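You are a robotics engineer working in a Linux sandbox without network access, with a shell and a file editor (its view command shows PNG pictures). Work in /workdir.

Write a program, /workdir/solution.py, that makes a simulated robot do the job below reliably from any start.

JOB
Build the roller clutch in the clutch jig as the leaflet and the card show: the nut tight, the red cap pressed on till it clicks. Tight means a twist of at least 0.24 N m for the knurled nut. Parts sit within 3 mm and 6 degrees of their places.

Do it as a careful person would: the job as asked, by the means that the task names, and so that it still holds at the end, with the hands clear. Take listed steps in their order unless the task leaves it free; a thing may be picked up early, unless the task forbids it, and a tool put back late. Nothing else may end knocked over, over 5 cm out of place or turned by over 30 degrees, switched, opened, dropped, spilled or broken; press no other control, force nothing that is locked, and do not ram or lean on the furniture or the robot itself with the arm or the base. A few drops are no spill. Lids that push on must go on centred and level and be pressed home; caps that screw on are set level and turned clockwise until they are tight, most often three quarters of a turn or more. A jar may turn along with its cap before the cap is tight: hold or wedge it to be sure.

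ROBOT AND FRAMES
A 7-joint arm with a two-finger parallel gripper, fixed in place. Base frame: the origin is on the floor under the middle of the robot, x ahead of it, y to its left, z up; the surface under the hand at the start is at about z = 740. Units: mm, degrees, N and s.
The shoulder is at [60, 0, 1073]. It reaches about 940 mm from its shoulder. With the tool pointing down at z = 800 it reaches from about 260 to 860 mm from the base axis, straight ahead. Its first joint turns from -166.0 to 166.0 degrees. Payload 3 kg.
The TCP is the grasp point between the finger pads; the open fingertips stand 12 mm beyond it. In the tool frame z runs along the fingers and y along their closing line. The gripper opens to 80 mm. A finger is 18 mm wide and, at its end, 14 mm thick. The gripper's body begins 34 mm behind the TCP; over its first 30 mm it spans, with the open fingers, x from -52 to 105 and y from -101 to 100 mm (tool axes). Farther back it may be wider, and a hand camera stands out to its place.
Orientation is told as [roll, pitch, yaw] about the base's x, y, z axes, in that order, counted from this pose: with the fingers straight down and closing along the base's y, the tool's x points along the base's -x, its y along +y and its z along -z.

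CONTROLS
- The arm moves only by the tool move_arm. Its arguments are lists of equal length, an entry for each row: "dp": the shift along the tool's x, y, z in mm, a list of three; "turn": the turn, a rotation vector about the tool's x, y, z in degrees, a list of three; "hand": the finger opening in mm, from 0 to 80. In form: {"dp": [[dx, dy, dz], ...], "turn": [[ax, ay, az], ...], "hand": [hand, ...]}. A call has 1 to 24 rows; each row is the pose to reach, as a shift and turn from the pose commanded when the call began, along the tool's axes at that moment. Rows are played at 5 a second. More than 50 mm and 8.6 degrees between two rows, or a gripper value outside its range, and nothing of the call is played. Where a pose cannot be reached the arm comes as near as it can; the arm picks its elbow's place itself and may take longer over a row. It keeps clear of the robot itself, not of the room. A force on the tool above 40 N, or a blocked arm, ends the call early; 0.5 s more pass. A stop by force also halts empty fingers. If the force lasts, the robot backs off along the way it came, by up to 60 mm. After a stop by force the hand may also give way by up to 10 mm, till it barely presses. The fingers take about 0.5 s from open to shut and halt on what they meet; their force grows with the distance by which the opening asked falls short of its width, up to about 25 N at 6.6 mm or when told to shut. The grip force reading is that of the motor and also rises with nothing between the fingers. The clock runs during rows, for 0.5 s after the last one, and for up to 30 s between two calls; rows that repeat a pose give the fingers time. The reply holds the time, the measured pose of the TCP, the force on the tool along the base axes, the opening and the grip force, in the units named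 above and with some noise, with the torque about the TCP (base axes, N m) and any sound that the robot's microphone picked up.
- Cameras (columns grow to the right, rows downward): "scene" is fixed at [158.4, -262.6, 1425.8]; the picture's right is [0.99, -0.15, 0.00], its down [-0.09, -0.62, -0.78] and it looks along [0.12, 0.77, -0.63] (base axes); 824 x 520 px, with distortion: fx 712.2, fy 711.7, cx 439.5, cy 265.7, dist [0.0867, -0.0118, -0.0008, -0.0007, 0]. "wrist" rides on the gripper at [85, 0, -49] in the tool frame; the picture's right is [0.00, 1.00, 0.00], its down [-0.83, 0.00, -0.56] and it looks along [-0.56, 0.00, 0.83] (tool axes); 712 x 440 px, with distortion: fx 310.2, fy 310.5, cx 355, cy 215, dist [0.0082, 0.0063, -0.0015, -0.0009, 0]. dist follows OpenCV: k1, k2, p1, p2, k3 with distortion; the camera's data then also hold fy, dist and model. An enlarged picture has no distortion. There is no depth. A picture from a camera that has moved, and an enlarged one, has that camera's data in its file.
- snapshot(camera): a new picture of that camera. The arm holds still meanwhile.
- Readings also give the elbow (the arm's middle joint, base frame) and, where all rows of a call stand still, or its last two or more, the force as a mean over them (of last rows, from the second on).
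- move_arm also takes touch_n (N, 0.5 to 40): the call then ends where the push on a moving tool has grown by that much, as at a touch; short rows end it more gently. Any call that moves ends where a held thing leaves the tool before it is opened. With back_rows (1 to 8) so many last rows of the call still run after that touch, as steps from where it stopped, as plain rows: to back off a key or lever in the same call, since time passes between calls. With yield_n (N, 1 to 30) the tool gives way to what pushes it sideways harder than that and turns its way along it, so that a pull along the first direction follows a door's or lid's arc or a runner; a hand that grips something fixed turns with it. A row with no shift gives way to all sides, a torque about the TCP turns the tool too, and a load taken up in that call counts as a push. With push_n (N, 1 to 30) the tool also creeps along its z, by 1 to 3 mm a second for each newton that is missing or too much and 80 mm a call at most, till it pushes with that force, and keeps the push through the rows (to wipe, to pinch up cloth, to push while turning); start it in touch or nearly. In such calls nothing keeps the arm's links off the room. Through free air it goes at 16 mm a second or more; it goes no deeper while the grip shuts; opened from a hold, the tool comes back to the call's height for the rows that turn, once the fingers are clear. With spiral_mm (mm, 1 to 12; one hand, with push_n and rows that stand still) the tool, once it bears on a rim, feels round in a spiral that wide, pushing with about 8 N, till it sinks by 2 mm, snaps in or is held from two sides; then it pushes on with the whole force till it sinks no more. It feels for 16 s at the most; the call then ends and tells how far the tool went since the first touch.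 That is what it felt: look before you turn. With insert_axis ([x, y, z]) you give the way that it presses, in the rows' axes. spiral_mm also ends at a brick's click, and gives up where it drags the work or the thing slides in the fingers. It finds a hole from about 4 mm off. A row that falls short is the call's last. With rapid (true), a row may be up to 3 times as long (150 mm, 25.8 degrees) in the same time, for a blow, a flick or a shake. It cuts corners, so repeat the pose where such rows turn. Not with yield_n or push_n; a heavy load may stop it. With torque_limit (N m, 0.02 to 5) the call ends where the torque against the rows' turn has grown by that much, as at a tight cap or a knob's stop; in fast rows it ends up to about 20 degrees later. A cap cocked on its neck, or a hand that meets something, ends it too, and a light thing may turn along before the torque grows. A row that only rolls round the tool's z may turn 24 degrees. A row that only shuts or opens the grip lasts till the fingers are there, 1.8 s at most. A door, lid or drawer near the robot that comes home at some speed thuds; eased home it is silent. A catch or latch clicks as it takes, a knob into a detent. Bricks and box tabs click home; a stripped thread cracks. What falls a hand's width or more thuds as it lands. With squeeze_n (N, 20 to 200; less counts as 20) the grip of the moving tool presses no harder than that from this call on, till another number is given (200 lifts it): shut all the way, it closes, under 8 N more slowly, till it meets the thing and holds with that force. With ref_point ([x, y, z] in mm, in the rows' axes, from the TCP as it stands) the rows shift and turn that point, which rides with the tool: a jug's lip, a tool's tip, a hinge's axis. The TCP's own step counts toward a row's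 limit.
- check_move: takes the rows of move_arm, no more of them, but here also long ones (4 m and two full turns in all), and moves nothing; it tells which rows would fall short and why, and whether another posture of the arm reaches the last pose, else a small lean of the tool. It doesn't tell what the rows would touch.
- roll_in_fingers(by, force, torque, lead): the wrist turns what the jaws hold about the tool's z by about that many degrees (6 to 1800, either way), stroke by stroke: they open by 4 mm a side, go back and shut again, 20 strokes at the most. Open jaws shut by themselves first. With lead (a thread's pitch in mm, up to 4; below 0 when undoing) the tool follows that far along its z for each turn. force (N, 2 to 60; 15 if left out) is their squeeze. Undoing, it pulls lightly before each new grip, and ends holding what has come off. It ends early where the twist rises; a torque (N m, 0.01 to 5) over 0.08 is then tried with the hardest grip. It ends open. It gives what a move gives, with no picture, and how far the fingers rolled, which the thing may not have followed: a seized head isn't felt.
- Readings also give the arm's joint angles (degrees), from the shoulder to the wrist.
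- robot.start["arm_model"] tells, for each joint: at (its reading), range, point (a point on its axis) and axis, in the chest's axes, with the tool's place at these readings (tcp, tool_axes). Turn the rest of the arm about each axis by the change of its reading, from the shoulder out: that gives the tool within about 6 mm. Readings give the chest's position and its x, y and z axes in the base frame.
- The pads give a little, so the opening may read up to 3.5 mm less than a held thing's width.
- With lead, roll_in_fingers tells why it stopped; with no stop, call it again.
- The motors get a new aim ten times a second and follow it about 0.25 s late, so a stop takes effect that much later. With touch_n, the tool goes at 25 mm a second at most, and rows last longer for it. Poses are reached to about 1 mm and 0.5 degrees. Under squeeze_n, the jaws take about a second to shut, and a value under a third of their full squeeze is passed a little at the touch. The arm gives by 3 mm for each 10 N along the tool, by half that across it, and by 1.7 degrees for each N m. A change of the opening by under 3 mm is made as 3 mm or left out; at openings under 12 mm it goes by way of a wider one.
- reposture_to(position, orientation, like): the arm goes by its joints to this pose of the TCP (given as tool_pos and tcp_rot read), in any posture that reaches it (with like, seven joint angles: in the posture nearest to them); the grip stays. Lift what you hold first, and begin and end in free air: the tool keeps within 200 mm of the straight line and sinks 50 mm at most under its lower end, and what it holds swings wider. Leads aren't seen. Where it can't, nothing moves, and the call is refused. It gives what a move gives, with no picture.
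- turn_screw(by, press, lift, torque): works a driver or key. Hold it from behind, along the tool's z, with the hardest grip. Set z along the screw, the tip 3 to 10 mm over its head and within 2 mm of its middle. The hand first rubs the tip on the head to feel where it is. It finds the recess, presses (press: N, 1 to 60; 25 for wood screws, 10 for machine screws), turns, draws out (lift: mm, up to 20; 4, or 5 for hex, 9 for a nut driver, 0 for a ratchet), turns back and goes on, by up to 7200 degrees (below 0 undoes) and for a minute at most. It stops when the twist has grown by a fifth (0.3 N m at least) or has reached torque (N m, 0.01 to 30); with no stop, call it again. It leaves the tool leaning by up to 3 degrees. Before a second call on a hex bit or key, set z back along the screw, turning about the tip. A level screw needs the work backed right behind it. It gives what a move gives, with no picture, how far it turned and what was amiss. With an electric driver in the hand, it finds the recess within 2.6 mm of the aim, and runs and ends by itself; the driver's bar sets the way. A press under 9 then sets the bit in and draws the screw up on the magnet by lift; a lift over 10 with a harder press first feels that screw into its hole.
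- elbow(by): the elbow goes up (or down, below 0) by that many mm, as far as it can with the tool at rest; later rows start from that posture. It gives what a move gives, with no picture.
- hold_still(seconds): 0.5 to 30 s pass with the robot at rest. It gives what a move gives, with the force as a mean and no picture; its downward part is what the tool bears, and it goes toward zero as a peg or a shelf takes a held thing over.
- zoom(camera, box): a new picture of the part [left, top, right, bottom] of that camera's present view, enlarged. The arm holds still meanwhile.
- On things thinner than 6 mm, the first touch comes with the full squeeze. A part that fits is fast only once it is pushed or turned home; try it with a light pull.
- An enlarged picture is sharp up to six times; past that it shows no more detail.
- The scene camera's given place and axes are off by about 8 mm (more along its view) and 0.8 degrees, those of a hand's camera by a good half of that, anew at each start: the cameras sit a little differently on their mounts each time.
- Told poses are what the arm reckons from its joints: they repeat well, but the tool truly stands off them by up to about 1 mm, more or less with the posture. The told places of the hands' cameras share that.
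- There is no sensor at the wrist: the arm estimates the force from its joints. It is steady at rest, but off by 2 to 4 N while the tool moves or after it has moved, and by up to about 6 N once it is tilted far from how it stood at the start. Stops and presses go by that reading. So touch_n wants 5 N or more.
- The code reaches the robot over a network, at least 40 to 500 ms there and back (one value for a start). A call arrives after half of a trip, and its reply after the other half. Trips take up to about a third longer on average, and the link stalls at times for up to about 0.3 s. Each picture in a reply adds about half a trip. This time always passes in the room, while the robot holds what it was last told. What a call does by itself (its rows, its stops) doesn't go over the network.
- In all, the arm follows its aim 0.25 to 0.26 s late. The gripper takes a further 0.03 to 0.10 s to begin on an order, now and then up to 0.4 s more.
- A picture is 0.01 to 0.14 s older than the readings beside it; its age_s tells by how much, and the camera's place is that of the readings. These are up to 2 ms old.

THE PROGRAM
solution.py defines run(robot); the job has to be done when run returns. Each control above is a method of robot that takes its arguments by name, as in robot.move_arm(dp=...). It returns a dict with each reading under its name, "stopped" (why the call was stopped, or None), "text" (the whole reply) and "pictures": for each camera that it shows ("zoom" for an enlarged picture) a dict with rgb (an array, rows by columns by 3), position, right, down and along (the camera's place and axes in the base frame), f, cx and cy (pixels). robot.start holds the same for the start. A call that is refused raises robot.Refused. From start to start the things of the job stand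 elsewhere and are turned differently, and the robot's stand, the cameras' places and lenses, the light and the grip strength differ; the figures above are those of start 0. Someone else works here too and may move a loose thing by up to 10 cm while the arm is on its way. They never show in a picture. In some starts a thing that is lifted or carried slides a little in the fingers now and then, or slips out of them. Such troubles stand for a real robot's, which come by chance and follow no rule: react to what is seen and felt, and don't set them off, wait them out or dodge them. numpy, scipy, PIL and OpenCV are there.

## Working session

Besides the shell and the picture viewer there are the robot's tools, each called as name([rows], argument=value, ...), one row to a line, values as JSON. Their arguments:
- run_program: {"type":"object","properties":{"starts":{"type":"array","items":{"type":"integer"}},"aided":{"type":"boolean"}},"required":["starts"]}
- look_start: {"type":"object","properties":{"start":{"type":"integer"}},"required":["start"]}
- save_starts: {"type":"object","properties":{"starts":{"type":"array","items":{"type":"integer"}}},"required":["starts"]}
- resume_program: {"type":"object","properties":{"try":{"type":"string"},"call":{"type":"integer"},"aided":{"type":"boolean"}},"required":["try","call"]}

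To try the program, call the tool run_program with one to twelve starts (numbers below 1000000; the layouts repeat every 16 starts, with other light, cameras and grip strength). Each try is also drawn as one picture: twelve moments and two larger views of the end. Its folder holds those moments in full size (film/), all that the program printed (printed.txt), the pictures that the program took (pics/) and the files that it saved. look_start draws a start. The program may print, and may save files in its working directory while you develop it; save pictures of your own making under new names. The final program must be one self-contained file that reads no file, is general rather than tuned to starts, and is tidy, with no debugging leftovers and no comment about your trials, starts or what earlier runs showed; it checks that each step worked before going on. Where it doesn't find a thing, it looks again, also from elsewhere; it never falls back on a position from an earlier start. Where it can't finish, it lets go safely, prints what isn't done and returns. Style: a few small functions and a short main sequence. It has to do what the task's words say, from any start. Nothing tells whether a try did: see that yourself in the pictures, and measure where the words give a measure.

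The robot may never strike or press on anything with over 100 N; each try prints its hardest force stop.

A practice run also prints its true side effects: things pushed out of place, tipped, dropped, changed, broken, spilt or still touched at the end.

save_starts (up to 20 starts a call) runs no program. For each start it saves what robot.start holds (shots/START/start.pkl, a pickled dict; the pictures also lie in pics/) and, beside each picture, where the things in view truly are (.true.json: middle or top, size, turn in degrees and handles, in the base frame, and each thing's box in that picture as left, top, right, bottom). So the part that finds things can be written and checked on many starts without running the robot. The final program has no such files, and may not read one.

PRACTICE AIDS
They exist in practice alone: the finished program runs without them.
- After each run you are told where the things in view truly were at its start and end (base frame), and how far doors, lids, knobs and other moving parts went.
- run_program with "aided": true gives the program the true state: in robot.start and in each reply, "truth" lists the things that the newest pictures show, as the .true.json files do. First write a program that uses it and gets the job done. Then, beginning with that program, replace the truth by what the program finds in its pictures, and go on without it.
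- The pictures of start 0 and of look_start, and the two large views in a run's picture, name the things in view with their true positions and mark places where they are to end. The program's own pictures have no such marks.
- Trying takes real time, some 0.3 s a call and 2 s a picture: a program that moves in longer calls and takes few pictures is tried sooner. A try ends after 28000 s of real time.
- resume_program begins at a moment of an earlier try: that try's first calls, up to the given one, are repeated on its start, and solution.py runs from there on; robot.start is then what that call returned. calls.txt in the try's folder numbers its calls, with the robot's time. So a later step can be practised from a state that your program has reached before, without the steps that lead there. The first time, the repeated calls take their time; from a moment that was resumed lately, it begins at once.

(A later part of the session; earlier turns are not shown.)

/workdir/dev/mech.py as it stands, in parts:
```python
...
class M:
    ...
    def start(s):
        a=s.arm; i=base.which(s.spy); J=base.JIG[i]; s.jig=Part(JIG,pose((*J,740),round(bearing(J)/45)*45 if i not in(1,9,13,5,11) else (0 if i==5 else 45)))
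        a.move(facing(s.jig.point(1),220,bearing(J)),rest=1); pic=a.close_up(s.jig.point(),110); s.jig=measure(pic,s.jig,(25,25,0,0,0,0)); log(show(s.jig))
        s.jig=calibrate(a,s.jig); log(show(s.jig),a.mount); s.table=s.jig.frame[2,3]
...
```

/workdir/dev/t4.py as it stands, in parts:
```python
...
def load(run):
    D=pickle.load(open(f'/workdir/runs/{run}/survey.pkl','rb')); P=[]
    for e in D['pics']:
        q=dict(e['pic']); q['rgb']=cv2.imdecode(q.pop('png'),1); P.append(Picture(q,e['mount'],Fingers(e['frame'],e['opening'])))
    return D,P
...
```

```bash
cd /workdir; cat dev/harness.py dev/mech.py dev/base.py dev/t4.py dev/g.py; cat solution.py
```

```text
import sys,time,pickle,os,glob,importlib
import numpy as np, cv2
sys.path.insert(0,'/workdir/dev')
KNOWN={'stopped','text','t','tool_pos','tcp_rot','wrist_force','wrist_torque','opening','grasp_force','joint angles','elbow','chest position','chest axes','truth','pictures','arm_model',"joints allow a turn about the tool's z of",'taken'}
LOG=open('log.txt','a',buffering=1)
def log(*a):
    with np.printoptions(precision=2,suppress=True,linewidth=250): print(*a,file=LOG)
class Spy:
    def __init__(s,robot,n=0):
        s._r=robot; s.start=robot.start; s.Refused=robot.Refused; s.n=n; s.truth=robot.start.get('truth'); s.states={}; s.seen={}; s.last=robot.start
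    def __getattr__(s,name):
        def f(**kw):
            s.n+=1
            r=getattr(s._r,name)(**kw)
            if r.get('truth'): s.truth=r['truth']; s.seen.update({t['name']:t for t in r['truth']})
            if 'tool_pos' in r: s.last=r
            s.states[s.n]=dict(tool_pos=s.last['tool_pos'],tcp_rot=s.last['tcp_rot'],opening=s.last['opening'],truth=r.get('truth') if name in('zoom','snapshot') else None)
            o={k:v for k,v in kw.items() if k not in('dp','turn','hand')}
            if 'dp' in kw: o={'n':len(kw['dp']),'d':np.round(kw['dp'][-1],1).tolist(),'h':round(kw['hand'][-1],1),**o}
            if 'tool_pos' in r: log(f"  #{s.n} t{r['t']}",name[:6],o,'->',r['tool_pos'],r['tcp_rot'],'F',r['wrist_force'],'Tz',r['wrist_torque'][2],'op',r['opening'],r['grasp_force'],'j3',r['joint angles'][2],r['stopped'] or '',{k:v for k,v in r.items() if k not in KNOWN} or '')
            else: log(f"  #{s.n}",name,o, '' if name in('zoom','snapshot') else r['text'])
            return r
        return f
    def dump(s): pickle.dump(s.states,open('states.pkl','wb'))
from harness import *
from clutch import *
import base
def overlay(pic,parts,name):
    im=pic.rgb.copy()
    for p in parts:
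        for u in drawn(pic,p.frame,visible_edges(pic,p,[q for q in parts if q is not p]))[0]:
            cv2.circle(im,(int(round(u[0]*8)),int(round(u[1]*8))),8,(255,0,255),-1,cv2.LINE_AA,3)
    cv2.imwrite(name+'.png',im[...,::-1])
def show(p,ref=None):
    f=p.frame if ref is None else np.linalg.inv(ref)@p.frame
    return f"{p.kind.name} {np.round(f[:3,3],2)} ypr {np.round(Rotation.from_matrix(f[:3,:3]).as_euler('xyz',degrees=True)[::-1],2)} s{p.score:.2f}"
class M:
    def __init__(s,robot,ck=None):
        s.spy=Spy(robot); 
        if ck:
            st=pickle.load(open(ck,'rb')); s.spy.n=st['n']; s.spy.start=dict(robot.start,pictures={'wrist':st['lens']},**{k:v for k,v in st['last'].items() if k not in robot.start and k!='pictures'}); s.spy.last=s.spy.start
        s.arm=Arm(s.spy)
        if ck:
            s.arm.mount=st['mount']; s.arm.camera=st['camera']; s.arm.hand=st['hand']; s.jig=Part(JIG,st['jig']); s.built=[Part(K[k],f) for k,f in st['built']]; s.extra=st['extra']; s.spy.truth=st['truth']
        else: s.built=[]; s.extra={}
    def ck(s,name):
        pickle.dump(dict(n=s.spy.n,lens=s.arm.lens,last=s.spy.last,mount=s.arm.mount,camera=s.arm.camera,hand=s.arm.hand,jig=s.jig.frame,built=[(KEY(p.kind),p.frame) for p in s.built],extra=s.extra,truth=s.spy.truth),open(f'ck_{name}.pkl','wb')); log('CHECKPOINT',name,s.spy.n); print('ck',name,s.spy.n,end='; ')
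    def truths(s,kind): return [t for t in s.spy.truth if t['name']==kind.name]
    def tr(s,kind): log('   truth',[(t['centre'],t['yaw'],t['tilt'],t['foot_top_z']) for t in s.truths(kind)])
    def start(s):
        a=s.arm; i=base.which(s.spy); J=base.JIG[i]; s.jig=Part(JIG,pose((*J,740),round(bearing(J)/45)*45 if i not in(1,9,13,5,11) else (0 if i==5 else 45)))
        a.move(facing(s.jig.point(1),220,bearing(J)),rest=1); pic=a.close_up(s.jig.point(),110); s.jig=measure(pic,s.jig,(25,25,0,0,0,0)); log(show(s.jig))
        s.jig=calibrate(a,s.jig); log(show(s.jig),a.mount); s.table=s.jig.frame[2,3]
    def pick(s,kind,yaw=None,offset=0,pitch=0,shut=0):
        a=s.arm; z=s.jig.frame[2,3]
        for _ in range(3):
            t=[t for t in s.truths(kind) if t['foot_top_z'][0]<745][0]
            part=Part(kind,pose((*t['centre'][:2],z),t['yaw']))
            y=bearing(part.point()) if yaw is None else yaw
            if kind.square: y=y+wrapped(t['yaw']-y,90)
            a.move(shifted(a.aim,UP*max(0,z+125-a.frame[2,3])),facing(part.point(1) if kind is not SHAFT else part.point(.8),80,y,pitch),hand=80,rest=1)
            pic=a.close_up(part.point(),max(kind.radius,kind.height/2)*1.15+6)
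            if kind in STARS: part=max((measure(pic,Part(k,part.frame),(4,4,0,0,0,3)) for k in STARS),key=lambda p:p.score)
            else: part=measure(pic,part,(4,4,0,0,0,3*kind.square))
            log('SEEN',show(part),t['centre'],t['yaw']); overlay(pic,[part],f'o_{s.spy.n}_seen')
            if part.score>.3: break
        if kind.square: y=y+wrapped(yaw_of(part.frame)-y,90)
        grip=tool_pose(part.frame[:3,3]+UP*(kind.tips+FINGERTIP),y,pitch)@pose((0,offset,0))
        a.move(shifted(grip,UP*(min(kind.height,45)-kind.tips+8)),hand=kind.width+14,rest=1)
        a.move(grip,step=6,touch_n=8)
        a.grip(shut)
        held=Part(part.kind,part.frame); pic=a.close_up(part.point(),max(kind.radius,kind.height/2)*1.15+4)
        held=measure(pic,held,(2,2,0,0,0,2*kind.square)); log('GRIPPED',show(held),'| tool',show(held,a.frame)); overlay(pic,[held],f'o_{s.spy.n}_grip')
        s.rel=np.linalg.inv(a.frame)@part.frame; s.rel[1,3]=-offset; log('REL',s.rel[:3,3]); s.kind=part.kind
        a.move(shifted(a.aim,UP*115))
    def inhand(s):
        a=s.arm; kind=s.kind; held=Part(kind,a.frame@s.rel); pic=a.close_up(held.point(),max(kind.radius,kind.height/2)*1.15+4)
        log('  as gripped score',round(match(pic,held),2))
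        new=measure(pic,held,(1,1,1,0,0,0),slack=(1,1,1,2,2,kind.square*1.)); log('INHAND',show(new,a.frame)); overlay(pic,[new],f'o_{s.spy.n}_hand'); s.tr(kind)
        return np.linalg.inv(a.frame)@new.frame
    def tool_for(s,target,yaw):
        """tool pose that puts the held part at target, with the tool's yaw near yaw"""
        T=target@np.linalg.inv(s.rel); d=wrapped(yaw-yaw_of(T))
        if s.kind.square: d=90*round(d/90)
        return target@pose(yaw=d)@np.linalg.inv(s.rel)
    def inspect(s,yaw,new=None,radius=55):
        a=s.arm; c=s.jig.frame[:3,3]+UP*55
        a.move(shifted(a.aim,UP*max(0,c[2]+60-a.frame[2,3]))); a.move(facing(c,85,yaw),hand=80,rest=1); pic=a.close_up(c,radius)
        if new is not None: s.built.append(new)
        for i,p in enumerate(s.built):
            o=[s.jig]+[q for q in s.built if q is not p]
            q=measure(pic,p,(2,2,0,0,0,3*p.kind.square),o); log('BUILT',show(q,s.jig.frame))
            if q.score>.3: s.built[i]=q
        overlay(pic,s.built,f'o_{s.spy.n}_built')
        if new is not None: s.tr(new.kind)
K={k.name+str(k.hand):k for k in [SHAFT,BUSH,DRUM,*STARS,SPRING,ROLLER,COVER,NUT,CAP]}
KEY=lambda k:k.name+str(k.hand)
import numpy as np, cv2, pickle, json, time
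from scipy.spatial.transform import Rotation as Rot
DOWN=np.diag([-1.,1,-1])
def facing(yaw,pitch=0.,roll=0.):
    return Rot.from_euler('xyz',[roll,pitch,yaw],degrees=True).as_matrix()@DOWN
class Arm:
    def __init__(s,robot):
        s.robot=robot; s.read(robot.start); s.hand=min(80.,s.opening); s.log=[]
    def read(s,r):
        s.last=r
        if 'tool_pos' in r:
            s.pos=np.array(r['tool_pos'],float); a=r['tcp_rot']; s.rot=facing(a[2],a[1],a[0]); s.opening=r['opening']; s.force=np.array(r['wrist_force']); s.joints=r['joint angles']
        if 'truth' in r: s.truth=r['truth']
        return r
    def go(s,pos=None,rot=None,hand=None,step=45.,rest=0,turn_step=8.,**kw):
        pos=s.pos if pos is None else np.array(pos,float); rot=s.rot if rot is None else rot
        if hand is not None: s.hand=hand
        while True:
            d=s.rot.T@(pos-s.pos); w=Rot.from_matrix(s.rot.T@rot).as_rotvec(degrees=True)
            n=max(1,int(np.ceil(max(np.linalg.norm(d)/step,np.linalg.norm(w)/turn_step))))
            m=min(n,24-rest); fr=[(i+1)/n for i in range(m)]+([1.]*rest if m==n else [])
            r=s.read(s.robot.move_arm(dp=[(d*f).tolist() for f in fr],turn=[(w*f).tolist() for f in fr],hand=[float(s.hand)]*len(fr),**kw))
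            if m==n or r['stopped']: return r
    def snap(s,tag='',cam='wrist'):
        p=s.robot.snapshot(camera=cam); s.read(p); p=p['pictures'][cam]; s.keep(tag,p); return p
    def zoom(s,box,tag='',cam='wrist'):
        p=s.robot.zoom(camera=cam,box=[int(b) for b in box]); s.read(p); p=p['pictures']['zoom']; s.keep(tag,p); return p
    def keep(s,tag,p):
        q=dict(p); q['png']=cv2.imencode('.png',q.pop('rgb'))[1]
        s.log.append(dict(tag=tag,pic=q,pos=s.pos.copy(),rot=s.rot.copy(),opening=s.opening,joints=s.joints,truth=getattr(s,'truth',None)))
    def dump(s): pickle.dump(s.log,open('log.pkl','wb'))
    def say(s,tag=''):
        r=s.last
        print(tag,'t',r.get('t'),'pos',r.get('tool_pos'),'rot',r.get('tcp_rot'),'F',r.get('wrist_force'),'T',r.get('wrist_torque'),'open',r.get('opening'),r.get('grasp_force'),'stop',r['stopped'],{k:v for k,v in r.items() if k not in KNOWN})
KNOWN={'stopped','text','t','tool_pos','tcp_rot','wrist_force','wrist_torque','opening','grasp_force','joint angles','elbow','chest position','chest axes','truth','pictures','arm_model',"joints allow a turn about the tool's z of"}
def load(run):
    L=pickle.load(open(f'/workdir/runs/{run}/log.pkl','rb'))
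    for e in L: e['pic']['rgb']=cv2.imdecode(e['pic'].pop('png'),1)
    return L
def axes(p): return np.array([p['right'],p['down'],p['along']],float)
def project(p,X):
    c=(np.atleast_2d(X)-p['position'])@axes(p).T; x=c[:,0]/c[:,2]; y=c[:,1]/c[:,2]
    if 'dist' in p:
        k1,k2,p1,p2,k3=p['dist']; r=x*x+y*y; g=1+r*(k1+r*(k2+r*k3))
        x,y=x*g+2*p1*x*y+p2*(r+2*x*x),y*g+p1*(r+2*y*y)+2*p2*x*y
    return np.stack([p['f']*x+p['cx'],p.get('fy',p['f'])*y+p['cy']],1)
def ortho(p,c,half,z,res):
    g=np.arange(-half,half+1e-6,res); X,Y=np.meshgrid(c[0]+g,c[1]-g)
    uv=project(p,np.stack([X.ravel(),Y.ravel(),np.full(X.size,z)],1)).reshape(*X.shape,2).astype(np.float32)
    return cv2.remap(p['rgb'],uv[...,0],uv[...,1],cv2.INTER_LINEAR)
def box_around(p,X,rad):
    uv=project(p,X)[0]; d=(np.array(X)-p['position'])@p['along']; h=rad*p['f']/d; H,W=p['rgb'].shape[:2]
    h=max(h,H/12); w=h*W/H
    w=min(w,W/2); h=min(h,H/2)
    u=np.clip(uv[0],w,W-w); v=np.clip(uv[1],h,H-h)
    return [u-w,v-h,u+w,v+h]
def save(name,im): cv2.imwrite(f'/workdir/pics/{name}.png',im[...,::-1] if im.ndim==3 else im)
def grid(ims,cols,w=None,h=None):
    w=w or ims[0].shape[1]; h=h or ims[0].shape[0]; out=[]
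    for im in ims:
        if im.ndim==2: im=np.dstack([im]*3)
        s=min(w/im.shape[1],h/im.shape[0]); im=cv2.resize(im,None,fx=s,fy=s,interpolation=cv2.INTER_AREA) if s!=1 else im
        o=np.zeros((h,w,3),np.uint8); o[:im.shape[0],:im.shape[1]]=im[:h,:w]; out.append(o)
    while len(out)%cols: out.append(np.zeros((h,w,3),np.uint8))
    return np.vstack([np.hstack(out[i:i+cols]) for i in range(0,len(out),cols)])
JIG={0:(252,507),1:(265,605),2:(447,-330),3:(392,507),4:(560,112),5:(515,230),6:(470,560),7:(562,125),8:(492,130),9:(220,625),10:(327,527),11:(305,565),12:(372,555),13:(262,575),14:(302,507),15:(317,562)}
NAMES=['shaft','bush','drum','star','spring','roller','cover','nut','cap']
def truth0(i):
    t=json.load(open(f'/workdir/shots/{i}/pics/000_scene.true.json'))
    return [x for x in t['things'] if x['name'].split()[-1] in NAMES]
def which(robot):
    P=np.array([x['centre'] for x in robot.start['truth'] if x['name']=='clutch drum'])[0]
    for i in range(16):
        if any(x['name']=='clutch drum' and np.abs(np.array(x['centre'])-P).max()<3 for x in truth0(i)): return i
import sys,pickle,time
from clutch import *
from base import grid,save
def load(run):
    D=pickle.load(open(f'/workdir/runs/{run}/survey.pkl','rb')); P=[]
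    for e in D['pics']:
        q=dict(e['pic']); q['rgb']=cv2.imdecode(q.pop('png'),1); P.append(Picture(q,e['mount'],Fingers(e['frame'],e['opening'])))
    return D,P
if __name__=='__main__':
    ims=[]
    for s in sys.argv[1:]:
        D,P=load(f'018_start{s}'); plan=Plan(D['jig'][:3,3]); jig=Part(JIG,D['jig'])
        print([np.round(e['j'][2]) for e in D['pics']],[np.round(e['frame'][:3,3]) for e in D['pics']][-1])
        for k in (0,1,4):
            p=P[k]; t=time.time(); b=plan.bare(p); sp=plan.spots(p,b,[jig] if k else []); print(s,k,len(sp),round(time.time()-t,2))
            im=p.rgb.copy(); 
            uv=p.project(plan.points[~b&p.shows(plan.points)]).round().astype(int); im[uv[:,1],uv[:,0],2]=255
            for c,r in sp: cv2.circle(im,tuple(p.project(c).round().astype(int)),int(r*p.scale(c))+3,(255,255,0),1)
            ims.append(im)
    save('a',grid(ims,3,620,384))
import sys,cv2,glob,re
sys.path.insert(0,'/workdir/dev')
from base import grid
out,cols,w=sys.argv[1],int(sys.argv[2]),int(sys.argv[3]); fs=sys.argv[4:]
ims=[]
for f in fs:
    im=cv2.imread(f); im=cv2.resize(im,(w,int(w*im.shape[0]/im.shape[1])),interpolation=cv2.INTER_AREA)
    cv2.putText(im,f.split('/')[-1][:-4],(3,14),0,.5,(0,255,255),1,cv2.LINE_AA); ims.append(im)
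cv2.imwrite(f'/workdir/pics/{out}.png',grid(ims,cols))
import sys; sys.path.insert(0,'/workdir/dev')
from mech import *
def run(robot):
    m=M(robot); a=m.arm; out=[]
    def keep(tag):
        p=a.snapshot(); q=dict(p.shot); q['png']=cv2.imencode('.png',q.pop('rgb'))[1]; out.append(dict(tag=tag,pic=q,frame=a.frame,opening=a.opening,mount=a.mount,j=a.reply['joint angles']))
    def over(b,r): 
        p=SHOULDER+[r*np.cos(np.radians(b)),r*np.sin(np.radians(b)),0]; p[2]=1110
        a.move(shifted(a.aim,UP*max(0,1100-a.aim[2,3])),*swing(shifted(a.aim,UP*max(0,1100-a.aim[2,3])),tool_pose(p,b,24)),rest=1)
    b0=bearing(a.frame[:3,3]); i=base.which(m.spy); J=base.JIG[i]
    over(b0,560); keep('sweep')
    m.start(); J=m.jig.frame[:3,3]; b=bearing(J)
    for d,r in ((-24,600),(0,500),(24,600),(0,690)):
        over(b+d,r); keep('survey')
    pickle.dump(dict(pics=out,jig=m.jig.frame,mount=a.mount,seen=m.spy.seen,truth=robot.start['truth']),open('survey.pkl','wb'))
```

View /workdir/start0/pics/000_scene.png

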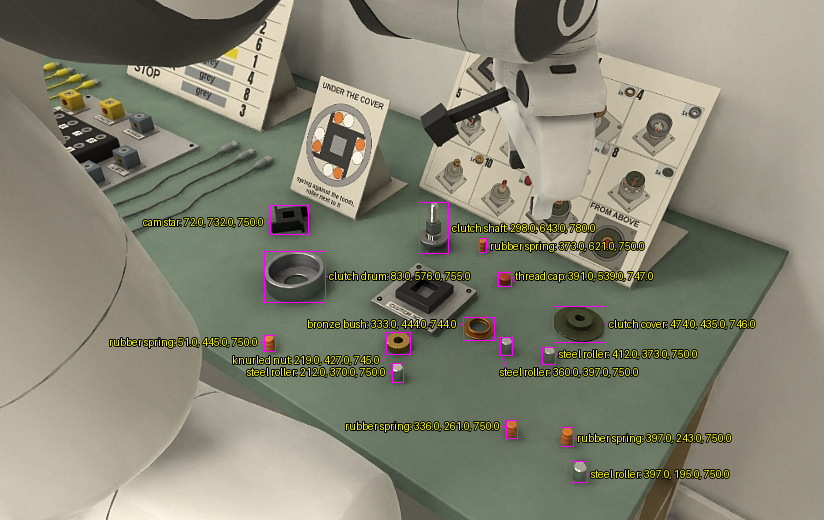

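```bash
cd /workdir; ls runs pics shots | head -120; python3 - <<'E'
import json
t=json.load(open('/workdir/shots/0/pics/000_scene.true.json'))
for x in t['things']: print(x)
E
```

```text
pics:
a.png
b.png
m0.png
m1.png
m2.png
m3.png
o.png
o2.png
w.png

runs:
002_start8
003_start8
004_start8
005_start13
005_start2
005_start6
006_start8
007_start8
008_start8
009_start7
010_start7
011_start7
012_start7
013_start7
014_start7
015_start7
016_start7
017_start7
018_start16
018_start17
018_start18
018_start19
018_start20
018_start21
018_start22
018_start23

shots:
0
1
10
11
12
13
14
15
2
3
4
5
6
7
8
9
{'name': 'clutch shaft', 'centre': [298.0, 643.0, 780.0], 'size': [46.0, 46.0, 81.0], 'yaw': -70.0, 'tilt': 0, 'foot_top_z': [740.0, 821.0], 'box': [419, 202, 448, 253]}
{'name': 'bronze bush', 'centre': [333.0, 444.0, 744.0], 'size': [44.0, 44.0, 9.0], 'yaw': -131.0, 'tilt': 0, 'foot_top_z': [740.0, 749.0], 'box': [463, 317, 494, 340]}
{'name': 'clutch drum', 'centre': [83.0, 576.0, 755.0], 'size': [86.0, 86.0, 30.0], 'yaw': 132.0, 'tilt': 0, 'foot_top_z': [740.0, 770.0], 'box': [264, 251, 325, 302]}
{'name': 'cam star', 'centre': [72.0, 732.0, 750.0], 'size': [63.0, 63.0, 19.0], 'yaw': 7.0, 'tilt': 0, 'foot_top_z': [740.0, 759.0], 'box': [270, 205, 308, 234]}
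{'name': 'rubber spring', 'centre': [373.0, 621.0, 750.0], 'size': [12.0, 12.0, 20.0], 'yaw': 81.0, 'tilt': 0, 'foot_top_z': [740.0, 760.0], 'box': [479, 238, 486, 252]}
{'name': 'steel roller', 'centre': [360.0, 397.0, 750.0], 'size': [14.0, 14.0, 20.0], 'yaw': -53.0, 'tilt': 0, 'foot_top_z': [740.0, 760.0], 'box': [500, 337, 512, 355]}
{'name': 'rubber spring', 'centre': [51.0, 445.0, 750.0], 'size': [12.0, 12.0, 20.0], 'yaw': -104.0, 'tilt': 0, 'foot_top_z': [740.0, 760.0], 'box': [264, 335, 275, 351]}
{'name': 'steel roller', 'centre': [412.0, 373.0, 750.0], 'size': [14.0, 14.0, 20.0], 'yaw': -90.0, 'tilt': 0, 'foot_top_z': [740.0, 760.0], 'box': [542, 347, 555, 364]}
{'name': 'rubber spring', 'centre': [336.0, 261.0, 750.0], 'size': [12.0, 12.0, 20.0], 'yaw': -22.0, 'tilt': 0, 'foot_top_z': [740.0, 760.0], 'box': [506, 420, 517, 438]}
{'name': 'steel roller', 'centre': [397.0, 195.0, 750.0], 'size': [14.0, 14.0, 20.0], 'yaw': -89.0, 'tilt': 0, 'foot_top_z': [740.0, 760.0], 'box': [571, 461, 587, 482]}
{'name': 'rubber spring', 'centre': [397.0, 243.0, 750.0], 'size': [12.0, 12.0, 20.0], 'yaw': -163.0, 'tilt': 0, 'foot_top_z': [740.0, 760.0], 'box': [561, 427, 573, 446]}
{'name': 'steel roller', 'centre': [212.0, 370.0, 750.0], 'size': [14.0, 14.0, 20.0], 'yaw': 84.0, 'tilt': 0, 'foot_top_z': [740.0, 760.0], 'box': [392, 363, 403, 382]}
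{'name': 'clutch cover', 'centre': [474.0, 435.0, 746.0], 'size': [71.0, 71.0, 13.0], 'yaw': 82.0, 'tilt': 0, 'foot_top_z': [740.0, 753.0], 'box': [553, 306, 605, 342]}
{'name': 'knurled nut', 'centre': [219.0, 427.0, 745.0], 'size': [32.0, 32.0, 11.0], 'yaw': 121.0, 'tilt': 0, 'foot_top_z': [740.0, 751.0], 'box': [386, 332, 410, 354]}
{'name': 'thread cap', 'centre': [391.0, 539.0, 747.0], 'size': [19.0, 19.0, 14.0], 'yaw': -135.0, 'tilt': 0, 'foot_top_z': [740.0, 753.0], 'box': [498, 272, 511, 286]}
```

```bash
cd /workdir/runs; for r in 013 017; do echo == $r; cut -c1-420 ${r}_start7/log.txt | tail -28; done
```

```text
== 013
grasp_force: 0.1
joint angles: [23.4, 18.6, -8.5, 135.8, 8.5, 25.9, -5.2]
elbow: [228.0, 60.0, 1345.9]
chest position: [-0.1, -0.1, 1073.0]
chest axes: [[1.0, 0.0, 0.0], [0.0, 1.0, 0.0], [0.0, 0.0, 1.0]]
fingers rolled: 720.0
strokes: 6
  #257 zoom {'camera': 'wrist', 'box': [208, 226, 519, 418]} 
   truth [([552.0, 125.0, 817.0], 180.0, 0, [812.0, 823.0])]
  #258 t499.7 roll_i {'by': 720, 'force': 15, 'torque': 0.3, 'lead': 1.75} -> [551.9, 124.7, 830.0] [0.9, -0.2, 4.7] F [0.3, 0.8, 1.0] Tz 0.07 op 47.1 0.0 j3 -9.7 the twist at the wrist rose to the torque asked for {'mean force': [0.34, 0.76, 0.88], 'fingers rolled': 2.0, 'strokes': 2}
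t: 499.7
tool_pos: [551.9, 124.7, 830.0]
tcp_rot: [0.9, -0.2, 4.7]
wrist_force: [0.3, 0.8, 1.0]
mean force: [0.34, 0.76, 0.88]
wrist_torque: [-0.24, 0.08, 0.07]
opening: 47.1
grasp_force: 0.0
joint angles: [24.7, 18.7, -9.7, 135.9, 9.1, 25.6, 2.7]
elbow: [228.0, 62.1, 1346.1]
chest position: [-0.1, -0.1, 1073.0]
chest axes: [[1.0, 0.0, 0.0], [0.0, 1.0, 0.0], [0.0, 0.0, 1.0]]
fingers rolled: 2.0
strokes: 2
stopped: the twist at the wrist rose to the torque asked for
  #259 zoom {'camera': 'wrist', 'box': [208, 225, 519, 418]} 
   truth [([552.0, 125.0, 817.0], 178.0, 0, [812.0, 823.0])]
CHECKPOINT nut 259
== 017
  #283 t556.8 move_a {'n': 3, 'd': [0.2, 0.0, 0.2], 'h': 47.0} -> [552.9, 126.6, 826.2] [0.0, 0.1, 74.6] F [-0.6, 0.6, 0.8] Tz -0.14 op 46.5 0.1 j3 13.3  
  #284 t558.1 move_a {'n': 2, 'd': [-0.0, -0.0, 0.0], 'h': 0.0} -> [552.7, 126.6, 826.2] [0.0, 0.1, 74.6] F [-1.4, 0.9, 0.7] Tz -0.12 op 31.2 21.5 j3 13.2  {'mean force': [-1.21, 0.71, 0.82]}
  #285 t560.5 move_a {'n': 20, 'd': [-0.0, -0.0, 0.0], 'h': 0.0, 'torque_limit': 0.4} -> [553.0, 126.7, 826.2] [0.0, 0.0, 65.0] F [0.5, 1.0, 0.7] Tz -0.22 op 30.7 20.8 j3 11.6 stopped in row 6: the torque grew by the amount asked; the commanded pose is now the measured one {'stopped in row 6': 'the torque grew by the amount asked; the commanded pose is now the measured one'}
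  #286 t561.7 move_a {'n': 2, 'd': [0.0, 0.0, 0.0], 'h': 0.0} -> [553.0, 126.7, 826.2] [0.0, 0.1, 65.1] F [0.2, 0.7, 0.7] Tz -0.19 op 30.7 21.1 j3 11.6  {'mean force': [0.25, 0.81, 0.52]}
  #287 t563.0 move_a {'n': 2, 'd': [0.0, 0.0, 0.0], 'h': 47.0} -> [553.0, 126.7, 826.2] [0.0, 0.1, 65.1] F [0.0, 0.6, 0.4] Tz -0.13 op 46.5 0.1 j3 11.6  {'mean force': [0.29, 0.55, 0.48]}
  #288 zoom {'camera': 'wrist', 'box': [199, 229, 524, 429]} 
REL -98.0 171.0
  #289 t564.6 move_a {'n': 3, 'd': [0.3, 0.0, 0.1], 'h': 47.0} -> [553.0, 126.8, 826.0] [0.0, 0.1, 74.4] F [0.1, 0.5, 0.3] Tz -0.05 op 46.5 0.0 j3 13.3  
  #290 t565.9 move_a {'n': 2, 'd': [-0.0, 0.0, 0.0], 'h': 0.0} -> [552.7, 126.9, 826.0] [-0.1, 0.1, 74.4] F [0.4, 0.4, 0.6] Tz -0.02 op 31.2 21.0 j3 13.2  {'mean force': [0.14, 0.56, 0.62]}
  #291 t571.0 move_a {'n': 20, 'd': [-0.0, -0.0, 0.0], 'h': 0.0, 'torque_limit': 0.5} -> [553.1, 126.0, 826.3] [-0.3, 0.0, 35.1] F [2.4, -0.5, 2.0] Tz 0.14 op 30.7 19.9 j3 6.2  
  #292 t572.1 move_a {'n': 2, 'd': [0.0, 0.0, 0.0], 'h': 0.0} -> [553.2, 126.0, 826.3] [-0.3, 0.0, 35.0] F [2.6, -0.6, 1.7] Tz 0.09 op 30.7 19.8 j3 6.1  {'mean force': [2.66, -0.65, 1.78]}
  #293 t573.4 move_a {'n': 2, 'd': [0.0, 0.0, 0.0], 'h': 47.0} -> [552.8, 126.9, 826.5] [-0.3, 0.0, 34.4] F [0.7, 0.5, 1.2] Tz -0.07 op 46.5 0.0 j3 6.1  {'mean force': [0.99, 0.17, 1.12]}
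  #294 zoom {'camera': 'wrist', 'box': [197, 228, 521, 428]} 
REL -98.0 170.0
  #295 t575.7 move_a {'n': 6, 'd': [0.3, -0.1, 0.0], 'h': 47.0} -> [552.4, 125.9, 826.3] [0.2, 0.2, 74.3] F [-0.4, 0.2, 2.1] Tz -0.11 op 46.5 0.0 j3 13.5  
  #296 t577.0 move_a {'n': 2, 'd': [0.0, 0.0, 0.0], 'h': 0.0} -> [552.3, 126.0, 826.3] [0.1, 0.2, 74.2] F [-0.7, 0.5, 1.8] Tz -0.1 op 31.2 20.9 j3 13.4  {'mean force': [-0.66, 0.44, 1.92]}
  #297 t580.7 move_a {'n': 9, 'd': [0.0, 0.0, -0.0], 'h': 0.0, 'torque_limit': 0.4} -> [552.6, 125.1, 826.2] [-0.1, 0.0, 11.6] F [1.3, -2.1, -0.1] Tz -0.06 op 31.2 21.6 j3 2.4  
  #298 t581.8 move_a {'n': 2, 'd': [0.0, -0.0, 0.0], 'h': 0.0} -> [552.6, 125.2, 826.2] [-0.1, 0.0, 11.6] F [1.1, -2.1, -0.2] Tz -0.06 op 31.2 21.6 j3 2.4  {'mean force': [1.2, -2.0, -0.15]}
  #299 t583.1 move_a {'n': 2, 'd': [0.0, -0.0, 0.0], 'h': 47.0} -> [552.5, 126.6, 826.4] [-0.1, 0.0, 11.6] F [0.1, -0.4, 0.0] Tz -0.14 op 47.1 0.1 j3 2.4  {'mean force': [0.2, -0.95, -0.14]}
  #300 zoom {'camera': 'wrist', 'box': [197, 230, 520, 430]} 
REL -98.0 170.0
  #301 t585.9 move_a {'n': 9, 'd': [0.0, -0.0, 0.1], 'h': 47.0} -> [552.5, 126.7, 826.3] [-0.1, -0.3, 74.6] F [0.0, 0.9, 0.9] Tz -0.13 op 47.1 0.0 j3 13.9  
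  #302 t587.3 move_a {'n': 2, 'd': [0.0, 0.0, 0.0], 'h': 0.0} -> [552.6, 126.6, 826.4] [-0.1, -0.3, 74.5] F [-0.2, 0.7, 0.5] Tz -0.12 op 31.2 21.2 j3 13.9  {'mean force': [-0.17, 0.76, 0.68]}
  #303 t590.6 move_a {'n': 9, 'd': [-0.0, 0.0, -0.0], 'h': 0.0, 'torque_limit': 0.5} -> [553.2, 125.4, 826.5] [0.0, -0.3, 11.3] F [1.7, -0.9, -0.1] Tz -0.08 op 31.2 21.1 j3 2.6  
  #304 t591.7 move_a {'n': 2, 'd': [0.0, -0.0, 0.0], 'h': 0.0} -> [553.2, 125.4, 826.5] [0.0, -0.3, 11.3] F [1.9, -1.2, 0.0] Tz -0.09 op 31.2 21.2 j3 2.6  {'mean force': [1.84, -1.05, -0.18]}
  #305 t593.0 move_a {'n': 2, 'd': [0.0, -0.0, 0.0], 'h': 47.0} -> [552.3, 126.0, 826.7] [0.0, -0.3, 11.3] F [0.5, 0.4, 0.4] Tz -0.18 op 47.1 0.0 j3 2.6  {'mean force': [0.57, 0.23, 0.19]}
  #306 zoom {'camera': 'wrist', 'box': [200, 231, 521, 429]} 
REL -98.0 170.0
```

```bash
cd /workdir/runs; grep -h roll_i 013_start7/log.txt | cut -c1-330; ls 013_start7 017_start7; cut -c1-250 017_start7/log.txt | head -30; cd /workdir; python3 - <<'E'
import sys; sys.path.insert(0,'dev')
from t4 import *
D,P=load('018_start17'); print(D['jig'][:3,3]); 
for k,t in D['seen'].items(): print(t)
E
```

```text
  #252 t387.9 roll_i {'by': 720, 'force': 15, 'torque': 0.3, 'lead': 1.75} -> [552.3, 125.2, 833.9] [0.9, 0.2, 13.8] F [0.6, 0.9, 0.4] Tz -0.18 op 48.1 0.1 j3 -32.3  {'mean force': [0.41, 0.78, 0.75], 'fingers rolled': 720.0, 'strokes': 6}
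  #254 t439.1 roll_i {'by': 720, 'force': 15, 'torque': 0.3, 'lead': 1.75} -> [552.1, 125.0, 831.8] [1.0, 0.3, 13.4] F [-0.9, 0.6, 0.8] Tz -0.1 op 47.8 0.0 j3 -11.9  {'mean force': [-0.84, 0.65, 0.58], 'fingers rolled': 720.0, 'strokes': 6}
  #256 t488.1 roll_i {'by': 720, 'force': 15, 'torque': 0.3, 'lead': 1.75} -> [551.8, 124.6, 829.9] [1.0, -0.1, 12.9] F [-0.1, 0.5, 0.4] Tz 0.01 op 47.3 0.1 j3 -8.5  {'mean force': [-0.14, 0.86, 0.31], 'fingers rolled': 720.0, 'strokes': 6}
  #258 t499.7 roll_i {'by': 720, 'force': 15, 'torque': 0.3, 'lead': 1.75} -> [551.9, 124.7, 830.0] [0.9, -0.2, 4.7] F [0.3, 0.8, 1.0] Tz 0.07 op 47.1 0.0 j3 -9.7 the twist at the wrist rose to the torque asked for {'mean force': [0.34, 0.76, 0.88], 'fingers rolled': 2.0, 'strokes': 2}
013_start7:
calls.txt
ck_nut.pkl
film
film.png
log.txt
o_253_nut.png
o_255_nut.png
o_257_nut.png
o_259_nut.png
pics
printed.txt
solution.py
states.pkl

017_start7:
calls.txt
film
film.png
log.txt
pics
printed.txt
solution.py
states.pkl
  #260 t502.8 move_a {'n': 10, 'd': [-0.6, 1.0, 4.1], 'h': 47} -> [552.3, 126.0, 826.0] [-0.2, 0.0, 74.2] F [0.0, 0.1, 1.4] Tz -0.11 op 47.1 0.1 j3 2.4  
  #261 zoom {'camera': 'wrist', 'box': [199, 232, 522, 431]} 
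REL -94.0 178.0
  #262 t504.2 move_a {'n': 2, 'd': [0.0, -0.1, 0.1], 'h': 47.0} -> [552.3, 126.0, 826.0] [-0.2, 0.0, 74.1] F [-0.1, 0.2, 1.5] Tz -0.12 op 47.1 0.0 j3 2.4  
  #263 t515.4 roll_i {'by': 90, 'force': 25, 'torque': 0.35, 'lead': 1.75} -> [552.5, 126.3, 826.1] [0.0, -0.2, 65.6] F [-0.4, -0.4, 0.9] Tz -0.04 op 47.1 0.1 j3 1.5 the twist at the wrist rose to the torque asked for {'mean force': [-0.59, -0.51, 0.
  #264 zoom {'camera': 'wrist', 'box': [199, 230, 523, 430]} 
REL -95.0 176.0
  #265 t517.0 move_a {'n': 3, 'd': [0.4, -0.1, 0.3], 'h': 47.0} -> [552.6, 126.4, 826.2] [0.0, -0.1, 74.3] F [-1.2, -1.4, -0.2] Tz -0.16 op 47.1 0.1 j3 3.1  
  #266 t525.5 roll_i {'by': 90, 'force': 25, 'torque': 0.45, 'lead': 1.75} -> [553.0, 124.7, 826.3] [0.0, -0.1, -15.9] F [-0.6, -0.6, 0.7] Tz -0.2 op 47.3 0.0 j3 -6.4  {'mean force': [-0.63, -0.04, 0.49], 'fingers rolled': 90.0, 'strokes': 2}
  #267 zoom {'camera': 'wrist', 'box': [202, 229, 526, 429]} 
REL -96.0 172.0
  #268 t529.2 move_a {'n': 13, 'd': [0.9, 1.0, 0.5], 'h': 47.0} -> [552.4, 126.0, 825.0] [0.0, -0.1, 74.3] F [0.0, 0.2, 1.5] Tz -0.2 op 47.3 0.1 j3 10.2  
  #269 t538.0 roll_i {'by': 90, 'force': 25, 'torque': 0.6, 'lead': 1.75} -> [553.4, 124.8, 825.3] [0.1, 0.1, -15.7] F [-0.2, -0.3, 0.7] Tz -0.25 op 48.1 0.0 j3 -3.0  {'mean force': [-0.24, 0.37, 0.8], 'fingers rolled': 90.0, 'strokes': 2}
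  #270 zoom {'camera': 'wrist', 'box': [200, 230, 527, 432]} 
REL -97.0 171.0
  #271 t541.6 move_a {'n': 13, 'd': [1.3, 0.8, -0.5], 'h': 47.0} -> [552.3, 125.6, 825.1] [0.1, -0.2, 74.6] F [-0.1, 0.5, 0.5] Tz -0.11 op 48.1 0.1 j3 13.3  
  #272 t543.0 move_a {'n': 2, 'd': [0.0, -0.0, 0.0], 'h': 0.0} -> [552.3, 125.6, 825.2] [0.1, -0.2, 74.5] F [0.0, 0.7, 0.4] Tz -0.14 op 31.2 21.1 j3 13.3  {'mean force': [-0.06, 0.64, 0.47]}
  #273 t545.3 move_a {'n': 20, 'd': [-0.0, -0.0, 0.0], 'h': 0.0, 'torque_limit': 0.3} -> [552.6, 126.0, 825.2] [0.0, 0.1, 65.7] F [-0.3, 0.8, 0.8] Tz -0.12 op 30.7 19.8 j3 11.5 stopped in row 6: the torque grew by the amount asked; the commanded pose
  #274 t546.5 move_a {'n': 2, 'd': [0.0, 0.0, 0.0], 'h': 0.0} -> [552.6, 126.0, 825.2] [0.0, 0.1, 65.8] F [-0.2, 0.7, 1.1] Tz -0.12 op 30.7 20.3 j3 11.5  {'mean force': [-0.26, 0.82, 0.91]}
  #275 t547.8 move_a {'n': 2, 'd': [0.0, 0.0, 0.0], 'h': 47.0} -> [552.6, 126.0, 825.2] [0.0, 0.1, 65.8] F [-0.6, 0.3, 0.9] Tz -0.08 op 46.5 0.1 j3 11.5  {'mean force': [-0.39, 0.46, 0.93]}
  #276 zoom {'camera': 'wrist', 'box': [199, 233, 524, 434]} 
REL -97.0 172.0
  #277 t549.4 move_a {'n': 3, 'd': [-0.3, 0.0, -0.7], 'h': 47.0} -> [552.6, 126.2, 826.2] [0.0, 0.1, 74.4] F [-1.0, -0.1, 0.7] Tz -0.16 op 46.5 0.0 j3 13.1  
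  #278 t550.7 move_a {'n': 2, 'd': [0.0, -0.0, -0.0], 'h': 0.0} -> [552.5, 126.3, 826.2] [0.0, 0.1, 74.4] F [-0.6, -0.3, 0.4] Tz -0.14 op 31.2 20.5 j3 13.1  {'mean force': [-0.82, -0.25, 0.64]}
  #279 t552.7 move_a {'n': 20, 'd': [0.0, 0.0, -0.0], 'h': 0.0, 'torque_limit': 0.35} -> [552.8, 126.4, 826.2] [0.0, 0.1, 65.2] F [-0.8, -0.2, 1.3] Tz -0.16 op 30.7 21.0 j3 11.6 stopped in row 7: the torque grew by the amount asked; the commanded pos
  #280 t553.8 move_a {'n': 2, 'd': [0.0, -0.0, -0.0], 'h': 0.0} -> [552.8, 126.5, 826.2] [0.0, 0.1, 65.3] F [-0.9, -0.1, 1.3] Tz -0.12 op 30.7 20.5 j3 11.6  {'mean force': [-0.72, -0.12, 1.26]}
  #281 t555.1 move_a {'n': 2, 'd': [0.0, -0.0, -0.0], 'h': 47.0} -> [552.8, 126.5, 826.2] [0.0, 0.1, 65.3] F [-0.8, 0.1, 1.2] Tz -0.1 op 46.5 0.0 j3 11.6  {'mean force': [-0.66, -0.05, 1.22]}
  #282 zoom {'camera': 'wrist', 'box': [199, 229, 523, 430]} 
REL -97.0 171.0
  #283 t556.8 move_a {'n': 3, 'd': [0.2, 0.0, 0.2], 'h': 47.0} -> [552.9, 126.6, 826.2] [0.0, 0.1, 74.6] F [-0.6, 0.6, 0.8] Tz -0.14 op 46.5 0.1 j3 13.3  
[266.74355189 584.91017983 739.07271646]
{'name': 'clutch shaft', 'centre': [236.0, 447.0, 780.0], 'size': [46.0, 46.0, 81.0], 'yaw': -157.0, 'tilt': 0, 'foot_top_z': [740.0, 821.0]}
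{'name': 'bronze bush', 'centre': [397.0, 637.0, 744.0], 'size': [44.0, 44.0, 9.0], 'yaw': 156.0, 'tilt': 0, 'foot_top_z': [740.0, 749.0]}
{'name': 'clutch drum', 'centre': [-32.0, 764.0, 755.0], 'size': [86.0, 86.0, 30.0], 'yaw': 92.0, 'tilt': 0, 'foot_top_z': [740.0, 770.0]}
{'name': 'cam star', 'centre': [176.0, 714.0, 750.0], 'size': [63.0, 63.0, 19.0], 'yaw': -96.0, 'tilt': 0, 'foot_top_z': [740.0, 759.0]}
{'name': 'rubber spring', 'centre': [206.0, 368.0, 750.0], 'size': [12.0, 12.0, 20.0], 'yaw': -75.0, 'tilt': 0, 'foot_top_z': [740.0, 760.0]}
{'name': 'steel roller', 'centre': [416.0, 432.0, 750.0], 'size': [14.0, 14.0, 20.0], 'yaw': 169.0, 'tilt': 0, 'foot_top_z': [740.0, 760.0]}
{'name': 'clutch cover', 'centre': [94.0, 597.0, 746.0], 'size': [71.0, 71.0, 13.0], 'yaw': 177.0, 'tilt': 0, 'foot_top_z': [740.0, 753.0]}
{'name': 'knurled nut', 'centre': [279.0, 738.0, 745.0], 'size': [32.0, 32.0, 11.0], 'yaw': 6.0, 'tilt': 0, 'foot_top_z': [740.0, 751.0]}
{'name': 'thread cap', 'centre': [333.0, 476.0, 747.0], 'size': [19.0, 19.0, 14.0], 'yaw': -159.0, 'tilt': 0, 'foot_top_z': [740.0, 753.0]}
{'name': 'clutch leaflet', 'centre': [477.0, 793.0, 873.0], 'size': [420.0, 193.0, 265.0], 'yaw': -46.0, 'tilt': 0, 'foot_top_z': [740.0, 1005.0]}
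```

```bash
cd /workdir/runs; grep -l check_m */calls.txt; grep -h -A3 -i "check" 00[2-8]*/printed.txt | cut -c1-400 | head -30; grep -n -B2 -A6 check_move 00[2-8]*/solution.py | cut -c1-260 | head -40
```

```text
003_start8/calls.txt
003_start8/solution.py-18-    print(time.time()-t, r.keys(), r['pictures'].keys()); print(r['text'])
003_start8/solution.py-19-    t=time.time()
003_start8/solution.py:20:    r=robot.check_move(dp=[[-600,20,0],[0,0,200]],turn=[[0,0,0],[0,0,170]],hand=[80]*2)
003_start8/solution.py-21-    print(time.time()-t, r)
003_start8/solution.py-22-    t=time.time()
003_start8/solution.py-23-    r=robot.move_arm(dp=[[0,0,0]]*2,turn=[[0,0,10],[0,0,30]],hand=[0]*2)
003_start8/solution.py-24-    print(time.time()-t, r['text'])
003_start8/solution.py-25-    r=robot.move_arm(dp=[[0,0,0]]*2,turn=[[8,0,0],[8,8,0]],hand=[20]*2)
003_start8/solution.py-26-    print(time.time()-t, r['text'])
```

```bash
cd /workdir/runs; cut -c1-1500 003_start8/printed.txt | head -30; python3 - <<'E'
import pickle
s=pickle.load(open('/workdir/shots/0/start.pkl','rb'))
print(s['arm_model'])
E
```

```text
/workdir/runs/003_start8 True 3.13.15 (main, Aug  5 2026, 12:25:43) [GCC 15.3.0] 2
dict_keys(['stopped', 'text', 't', 'tool_pos', 'tcp_rot', 'wrist_force', 'wrist_torque', 'opening', 'grasp_force', 'joint angles', 'elbow', 'chest position', 'chest axes', 'truth', 'pictures', 'arm_model'])
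[{'name': 'clutch shaft', 'centre': [349.0, 335.0, 780.0], 'size': [46.0, 46.0, 81.0], 'yaw': -51.0, 'tilt': 0, 'foot_top_z': [740.0, 821.0]}, {'name': 'bronze bush', 'centre': [500.0, -16.0, 744.0], 'size': [44.0, 44.0, 9.0], 'yaw': -56.0, 'tilt': 0, 'foot_top_z': [740.0, 749.0]}, {'name': 'clutch drum', 'centre': [454.0, 420.0, 755.0], 'size': [86.0, 86.0, 30.0], 'yaw': 76.0, 'tilt': 0, 'foot_top_z': [740.0, 770.0]}, {'name': 'cam star', 'centre': [376.0, 156.0, 750.0], 'size': [63.0, 63.0, 19.0], 'yaw': 3.0, 'tilt': 0, 'foot_top_z': [740.0, 759.0]}, {'name': 'rubber spring', 'centre': [407.0, 305.0, 750.0], 'size': [12.0, 12.0, 20.0], 'yaw': 107.0, 'tilt': 0, 'foot_top_z': [740.0, 760.0]}, {'name': 'steel roller', 'centre': [535.0, 269.0, 750.0], 'size': [14.0, 14.0, 20.0], 'yaw': -126.0, 'tilt': 0, 'foot_top_z': [740.0, 760.0]}, {'name': 'rubber spring', 'centre': [546.0, -98.0, 750.0], 'size': [12.0, 12.0, 20.0], 'yaw': -117.0, 'tilt': 0, 'foot_top_z': [740.0, 760.0]}, {'name': 'steel roller', 'centre': [579.0, -43.0, 750.0], 'size': [14.0, 14.0, 20.0], 'yaw': -180.0, 'tilt': 0, 'foot_top_z': [740.0, 760.0]}, {'name': 'rubber spring', 'centre': [342.0, 222.0, 750.0], 'size': [12.0, 12.0, 20.0], 'yaw': 109.0, 'tilt': 0, 'foot_top_z': [740.0, 760.0]}, {'name': 'steel roller', 'centre': [361.0, 98.0, 750.0], 'size': [14.0, 14.0, 20.0], 'yaw': 86.0, 'tilt': 0, 'foot_top_z': [740.0, 760.0]}, {'name': 'rubber spring', 'centre': [474.0, -161.0, 750.0], 'size': [12.0, 12.0, 20.0
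0.914827823638916 dict_keys(['stopped', 'text', 't', 'tool_pos', 'tcp_rot', 'wrist_force', 'wrist_torque', 'opening', 'grasp_force', 'joint angles', 'elbow', "joints allow a turn about the tool's z of", 'chest position', 'chest axes', 'truth', 'pictures']) dict_keys([])
t: 1.9
tool_pos: [532.6, 71.1, 1084.6]
tcp_rot: [0.0, 0.0, 0.0]
wrist_force: [-1.3, -0.5, -2.3]
wrist_torque: [-0.05, -0.05, 0.06]
opening: 80.1
grasp_force: 0.0
joint angles: [2.4, -12.6, 5.8, 130.6, 1.5, 61.9, 7.5]
elbow: [70.9, 8.9, 1398.8]
joints allow a turn about the tool's z of: [110.0, -220.0]
chest position: [0.0, -0.0, 1073.2]
chest axes: [[1.0, 0.0, 0.0], [0.0, 1.0, 0.0], [0.0, 0.0, 1.0]]
[{'name': 'clutch shaft', 'centre': [349.0, 335.0, 780.0], 'size': [46.0, 46.0, 81.0], 'yaw': -51.0, 'tilt': 0, 'foot_top_z': [740.0, 821.0]}, {'name': 'bronze bush', 'centre': [500.0, -16.0, 744.0], 'size': [44.0, 44.0, 9.0], 'yaw': -56.0, 'tilt': 0, 'foot_top_z': [740.0, 749.0]}, {'name': 'clutch drum', 'centre': [454.0, 420.0, 755.0], 'size': [86.0, 86.0, 30.0], 'yaw': 76.0, 'tilt': 0, 'foot_top_z': [740.0, 770.0]}, {'name': 'cam star', 'centre': [376.0, 156.0, 750.0], 'size': [63.0, 63.0, 19.0], 'yaw': 3.0, 'tilt': 0, 'foot_top_z': [740.0, 759.0]}, {'name': 'rubber spring', 'centre': [407.0, 305.0, 750.0], 'size': [12.0, 12.0, 20.0], 'yaw': 107.0, 'tilt': 0, 'foot_top_z': [740.0, 760.0]}, {'name': 'steel roller', 'centre': [535.0, 269.0, 750.0], 'size': [14.0, 14.0, 20.0], 'yaw': -126.0, 'tilt': 0, 'foot_top_z': [740.0, 760.0]}, {'name': 'rubber spring', 'centre': [546.0, -98.0, 750.0], 'size': [12.0, 12.0, 20.0], 'yaw': -117.0, 'tilt': 0, 'foot_top_z': [740.0, 760.0]}, {'name': 'steel roller', 'centre': [579.0, -43.0, 750.0], 'size': [14.0, 14.0, 20.0], 'yaw': -180.0, 'tilt': 0, 'foot_top_z': [740.0, 760.0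]}, {'name': 'rubber spring', 'centre': [342.0, 222.0, 750.0], 'size': [12.0, 12.0, 20.0], 'yaw': 109.0, 'tilt': 0, 'foot_top_z': [740.0, 760.0]}, {'name': 'steel roller', 'centre': [361.0, 98.0, 750.0], 'size': [14.0, 14.0, 20.0], 'yaw': 86.0, 'tilt': 0, 'foot_top_z': [740.0, 760.0]}, {'name': 'rubber spring', 'centre': [474.0, -161.0, 750.0], 'size': [12.0, 12.0, 20.0
1.1658830642700195 dict_keys(['stopped', 'text', 'taken', 'truth', 'pictures']) dict_keys(['wrist'])
taken
0.8083980083465576 dict_keys(['stopped', 'text', '2.22 times; it has an f, cx and cy of its own', 'truth', 'pictures']) dict_keys(['zoom'])
2.22 times; it has an f, cx and cy of its own
(443, 712, 3)
0.5271432399749756 dict_keys(['stopped', 'text', 't', 'tool_pos', 'tcp_rot', 'wrist_force', 'mean force', 'wrist_torque', 'opening', 'grasp_force', 'joint angles', 'elbow', 'chest position', 'chest axes', 'truth', 'pictures']) dict_keys([])
t: 3.2
tool_pos: [532.5, 71.1, 1084.5]
tcp_rot: [0.0, 0.0, 0.0]
wrist_force: [-1.4, -0.4, -2.3]
mean force: [-1.35, -0.43, -2.31]
wrist_torque: [-0.06, -0.05, 0.07]
opening: 80.1
{'at': [56.93, -16.27, -7.13, 140.03, -2.4, 56.16, 51.43], 'range': [[-164.0, 164.0], [-99.0, 99.0], [-164.0, 164.0], [6.0, 174.0], [-164.0, 164.0], [-33.0, 179.0], [-209.0, 119.0]], 'point': [[60.0, 0.0, 0.0], [60.0, 0.0, 0.0], [11.7, -74.2, 303.4], [63.2, -13.9, 326.3], [293.4, 269.1, 180.7], [293.4, 269.1, 180.7], [348.2, 337.9, 73.7]], 'axis': [[0.0, 0.0, 1.0], [-0.838, 0.5457, 0.0], [-0.1528, -0.2347, 0.96], [-0.7665, 0.6414, 0.0348], [0.5179, 0.6491, -0.5572], [-0.7817, 0.6237, 0.0], [-0.0003, -0.0003, -1.0]], 'slides': [False, False, False, False, False, False, False], 'tcp': [348.2, 337.8, -26.3], 'tool_axes': [[-1.0, 0.0003, 0.0003], [0.0003, 1.0, -0.0003], [-0.0003, -0.0003, -1.0]]}
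```

```bash
cd /workdir/runs; grep -a -i "reach\|short" 003_start8/printed.txt | sed "s/'truth': \[.*\]//" | cut -c1-900 | head
```

```text
0.8375074863433838 {'stopped': None, 'text': 'would fall short: row 1, 2 (row 1: the arm is stretched; short by 303.0 mm and 0.0 degrees; another posture of the arm reaches the last pose)', 'would fall short': 'row 1, 2 (row 1: the arm is stretched; short by 303.0 mm and 0.0 degrees; another posture of the arm reaches the last pose)', , 'pictures': {}}
```

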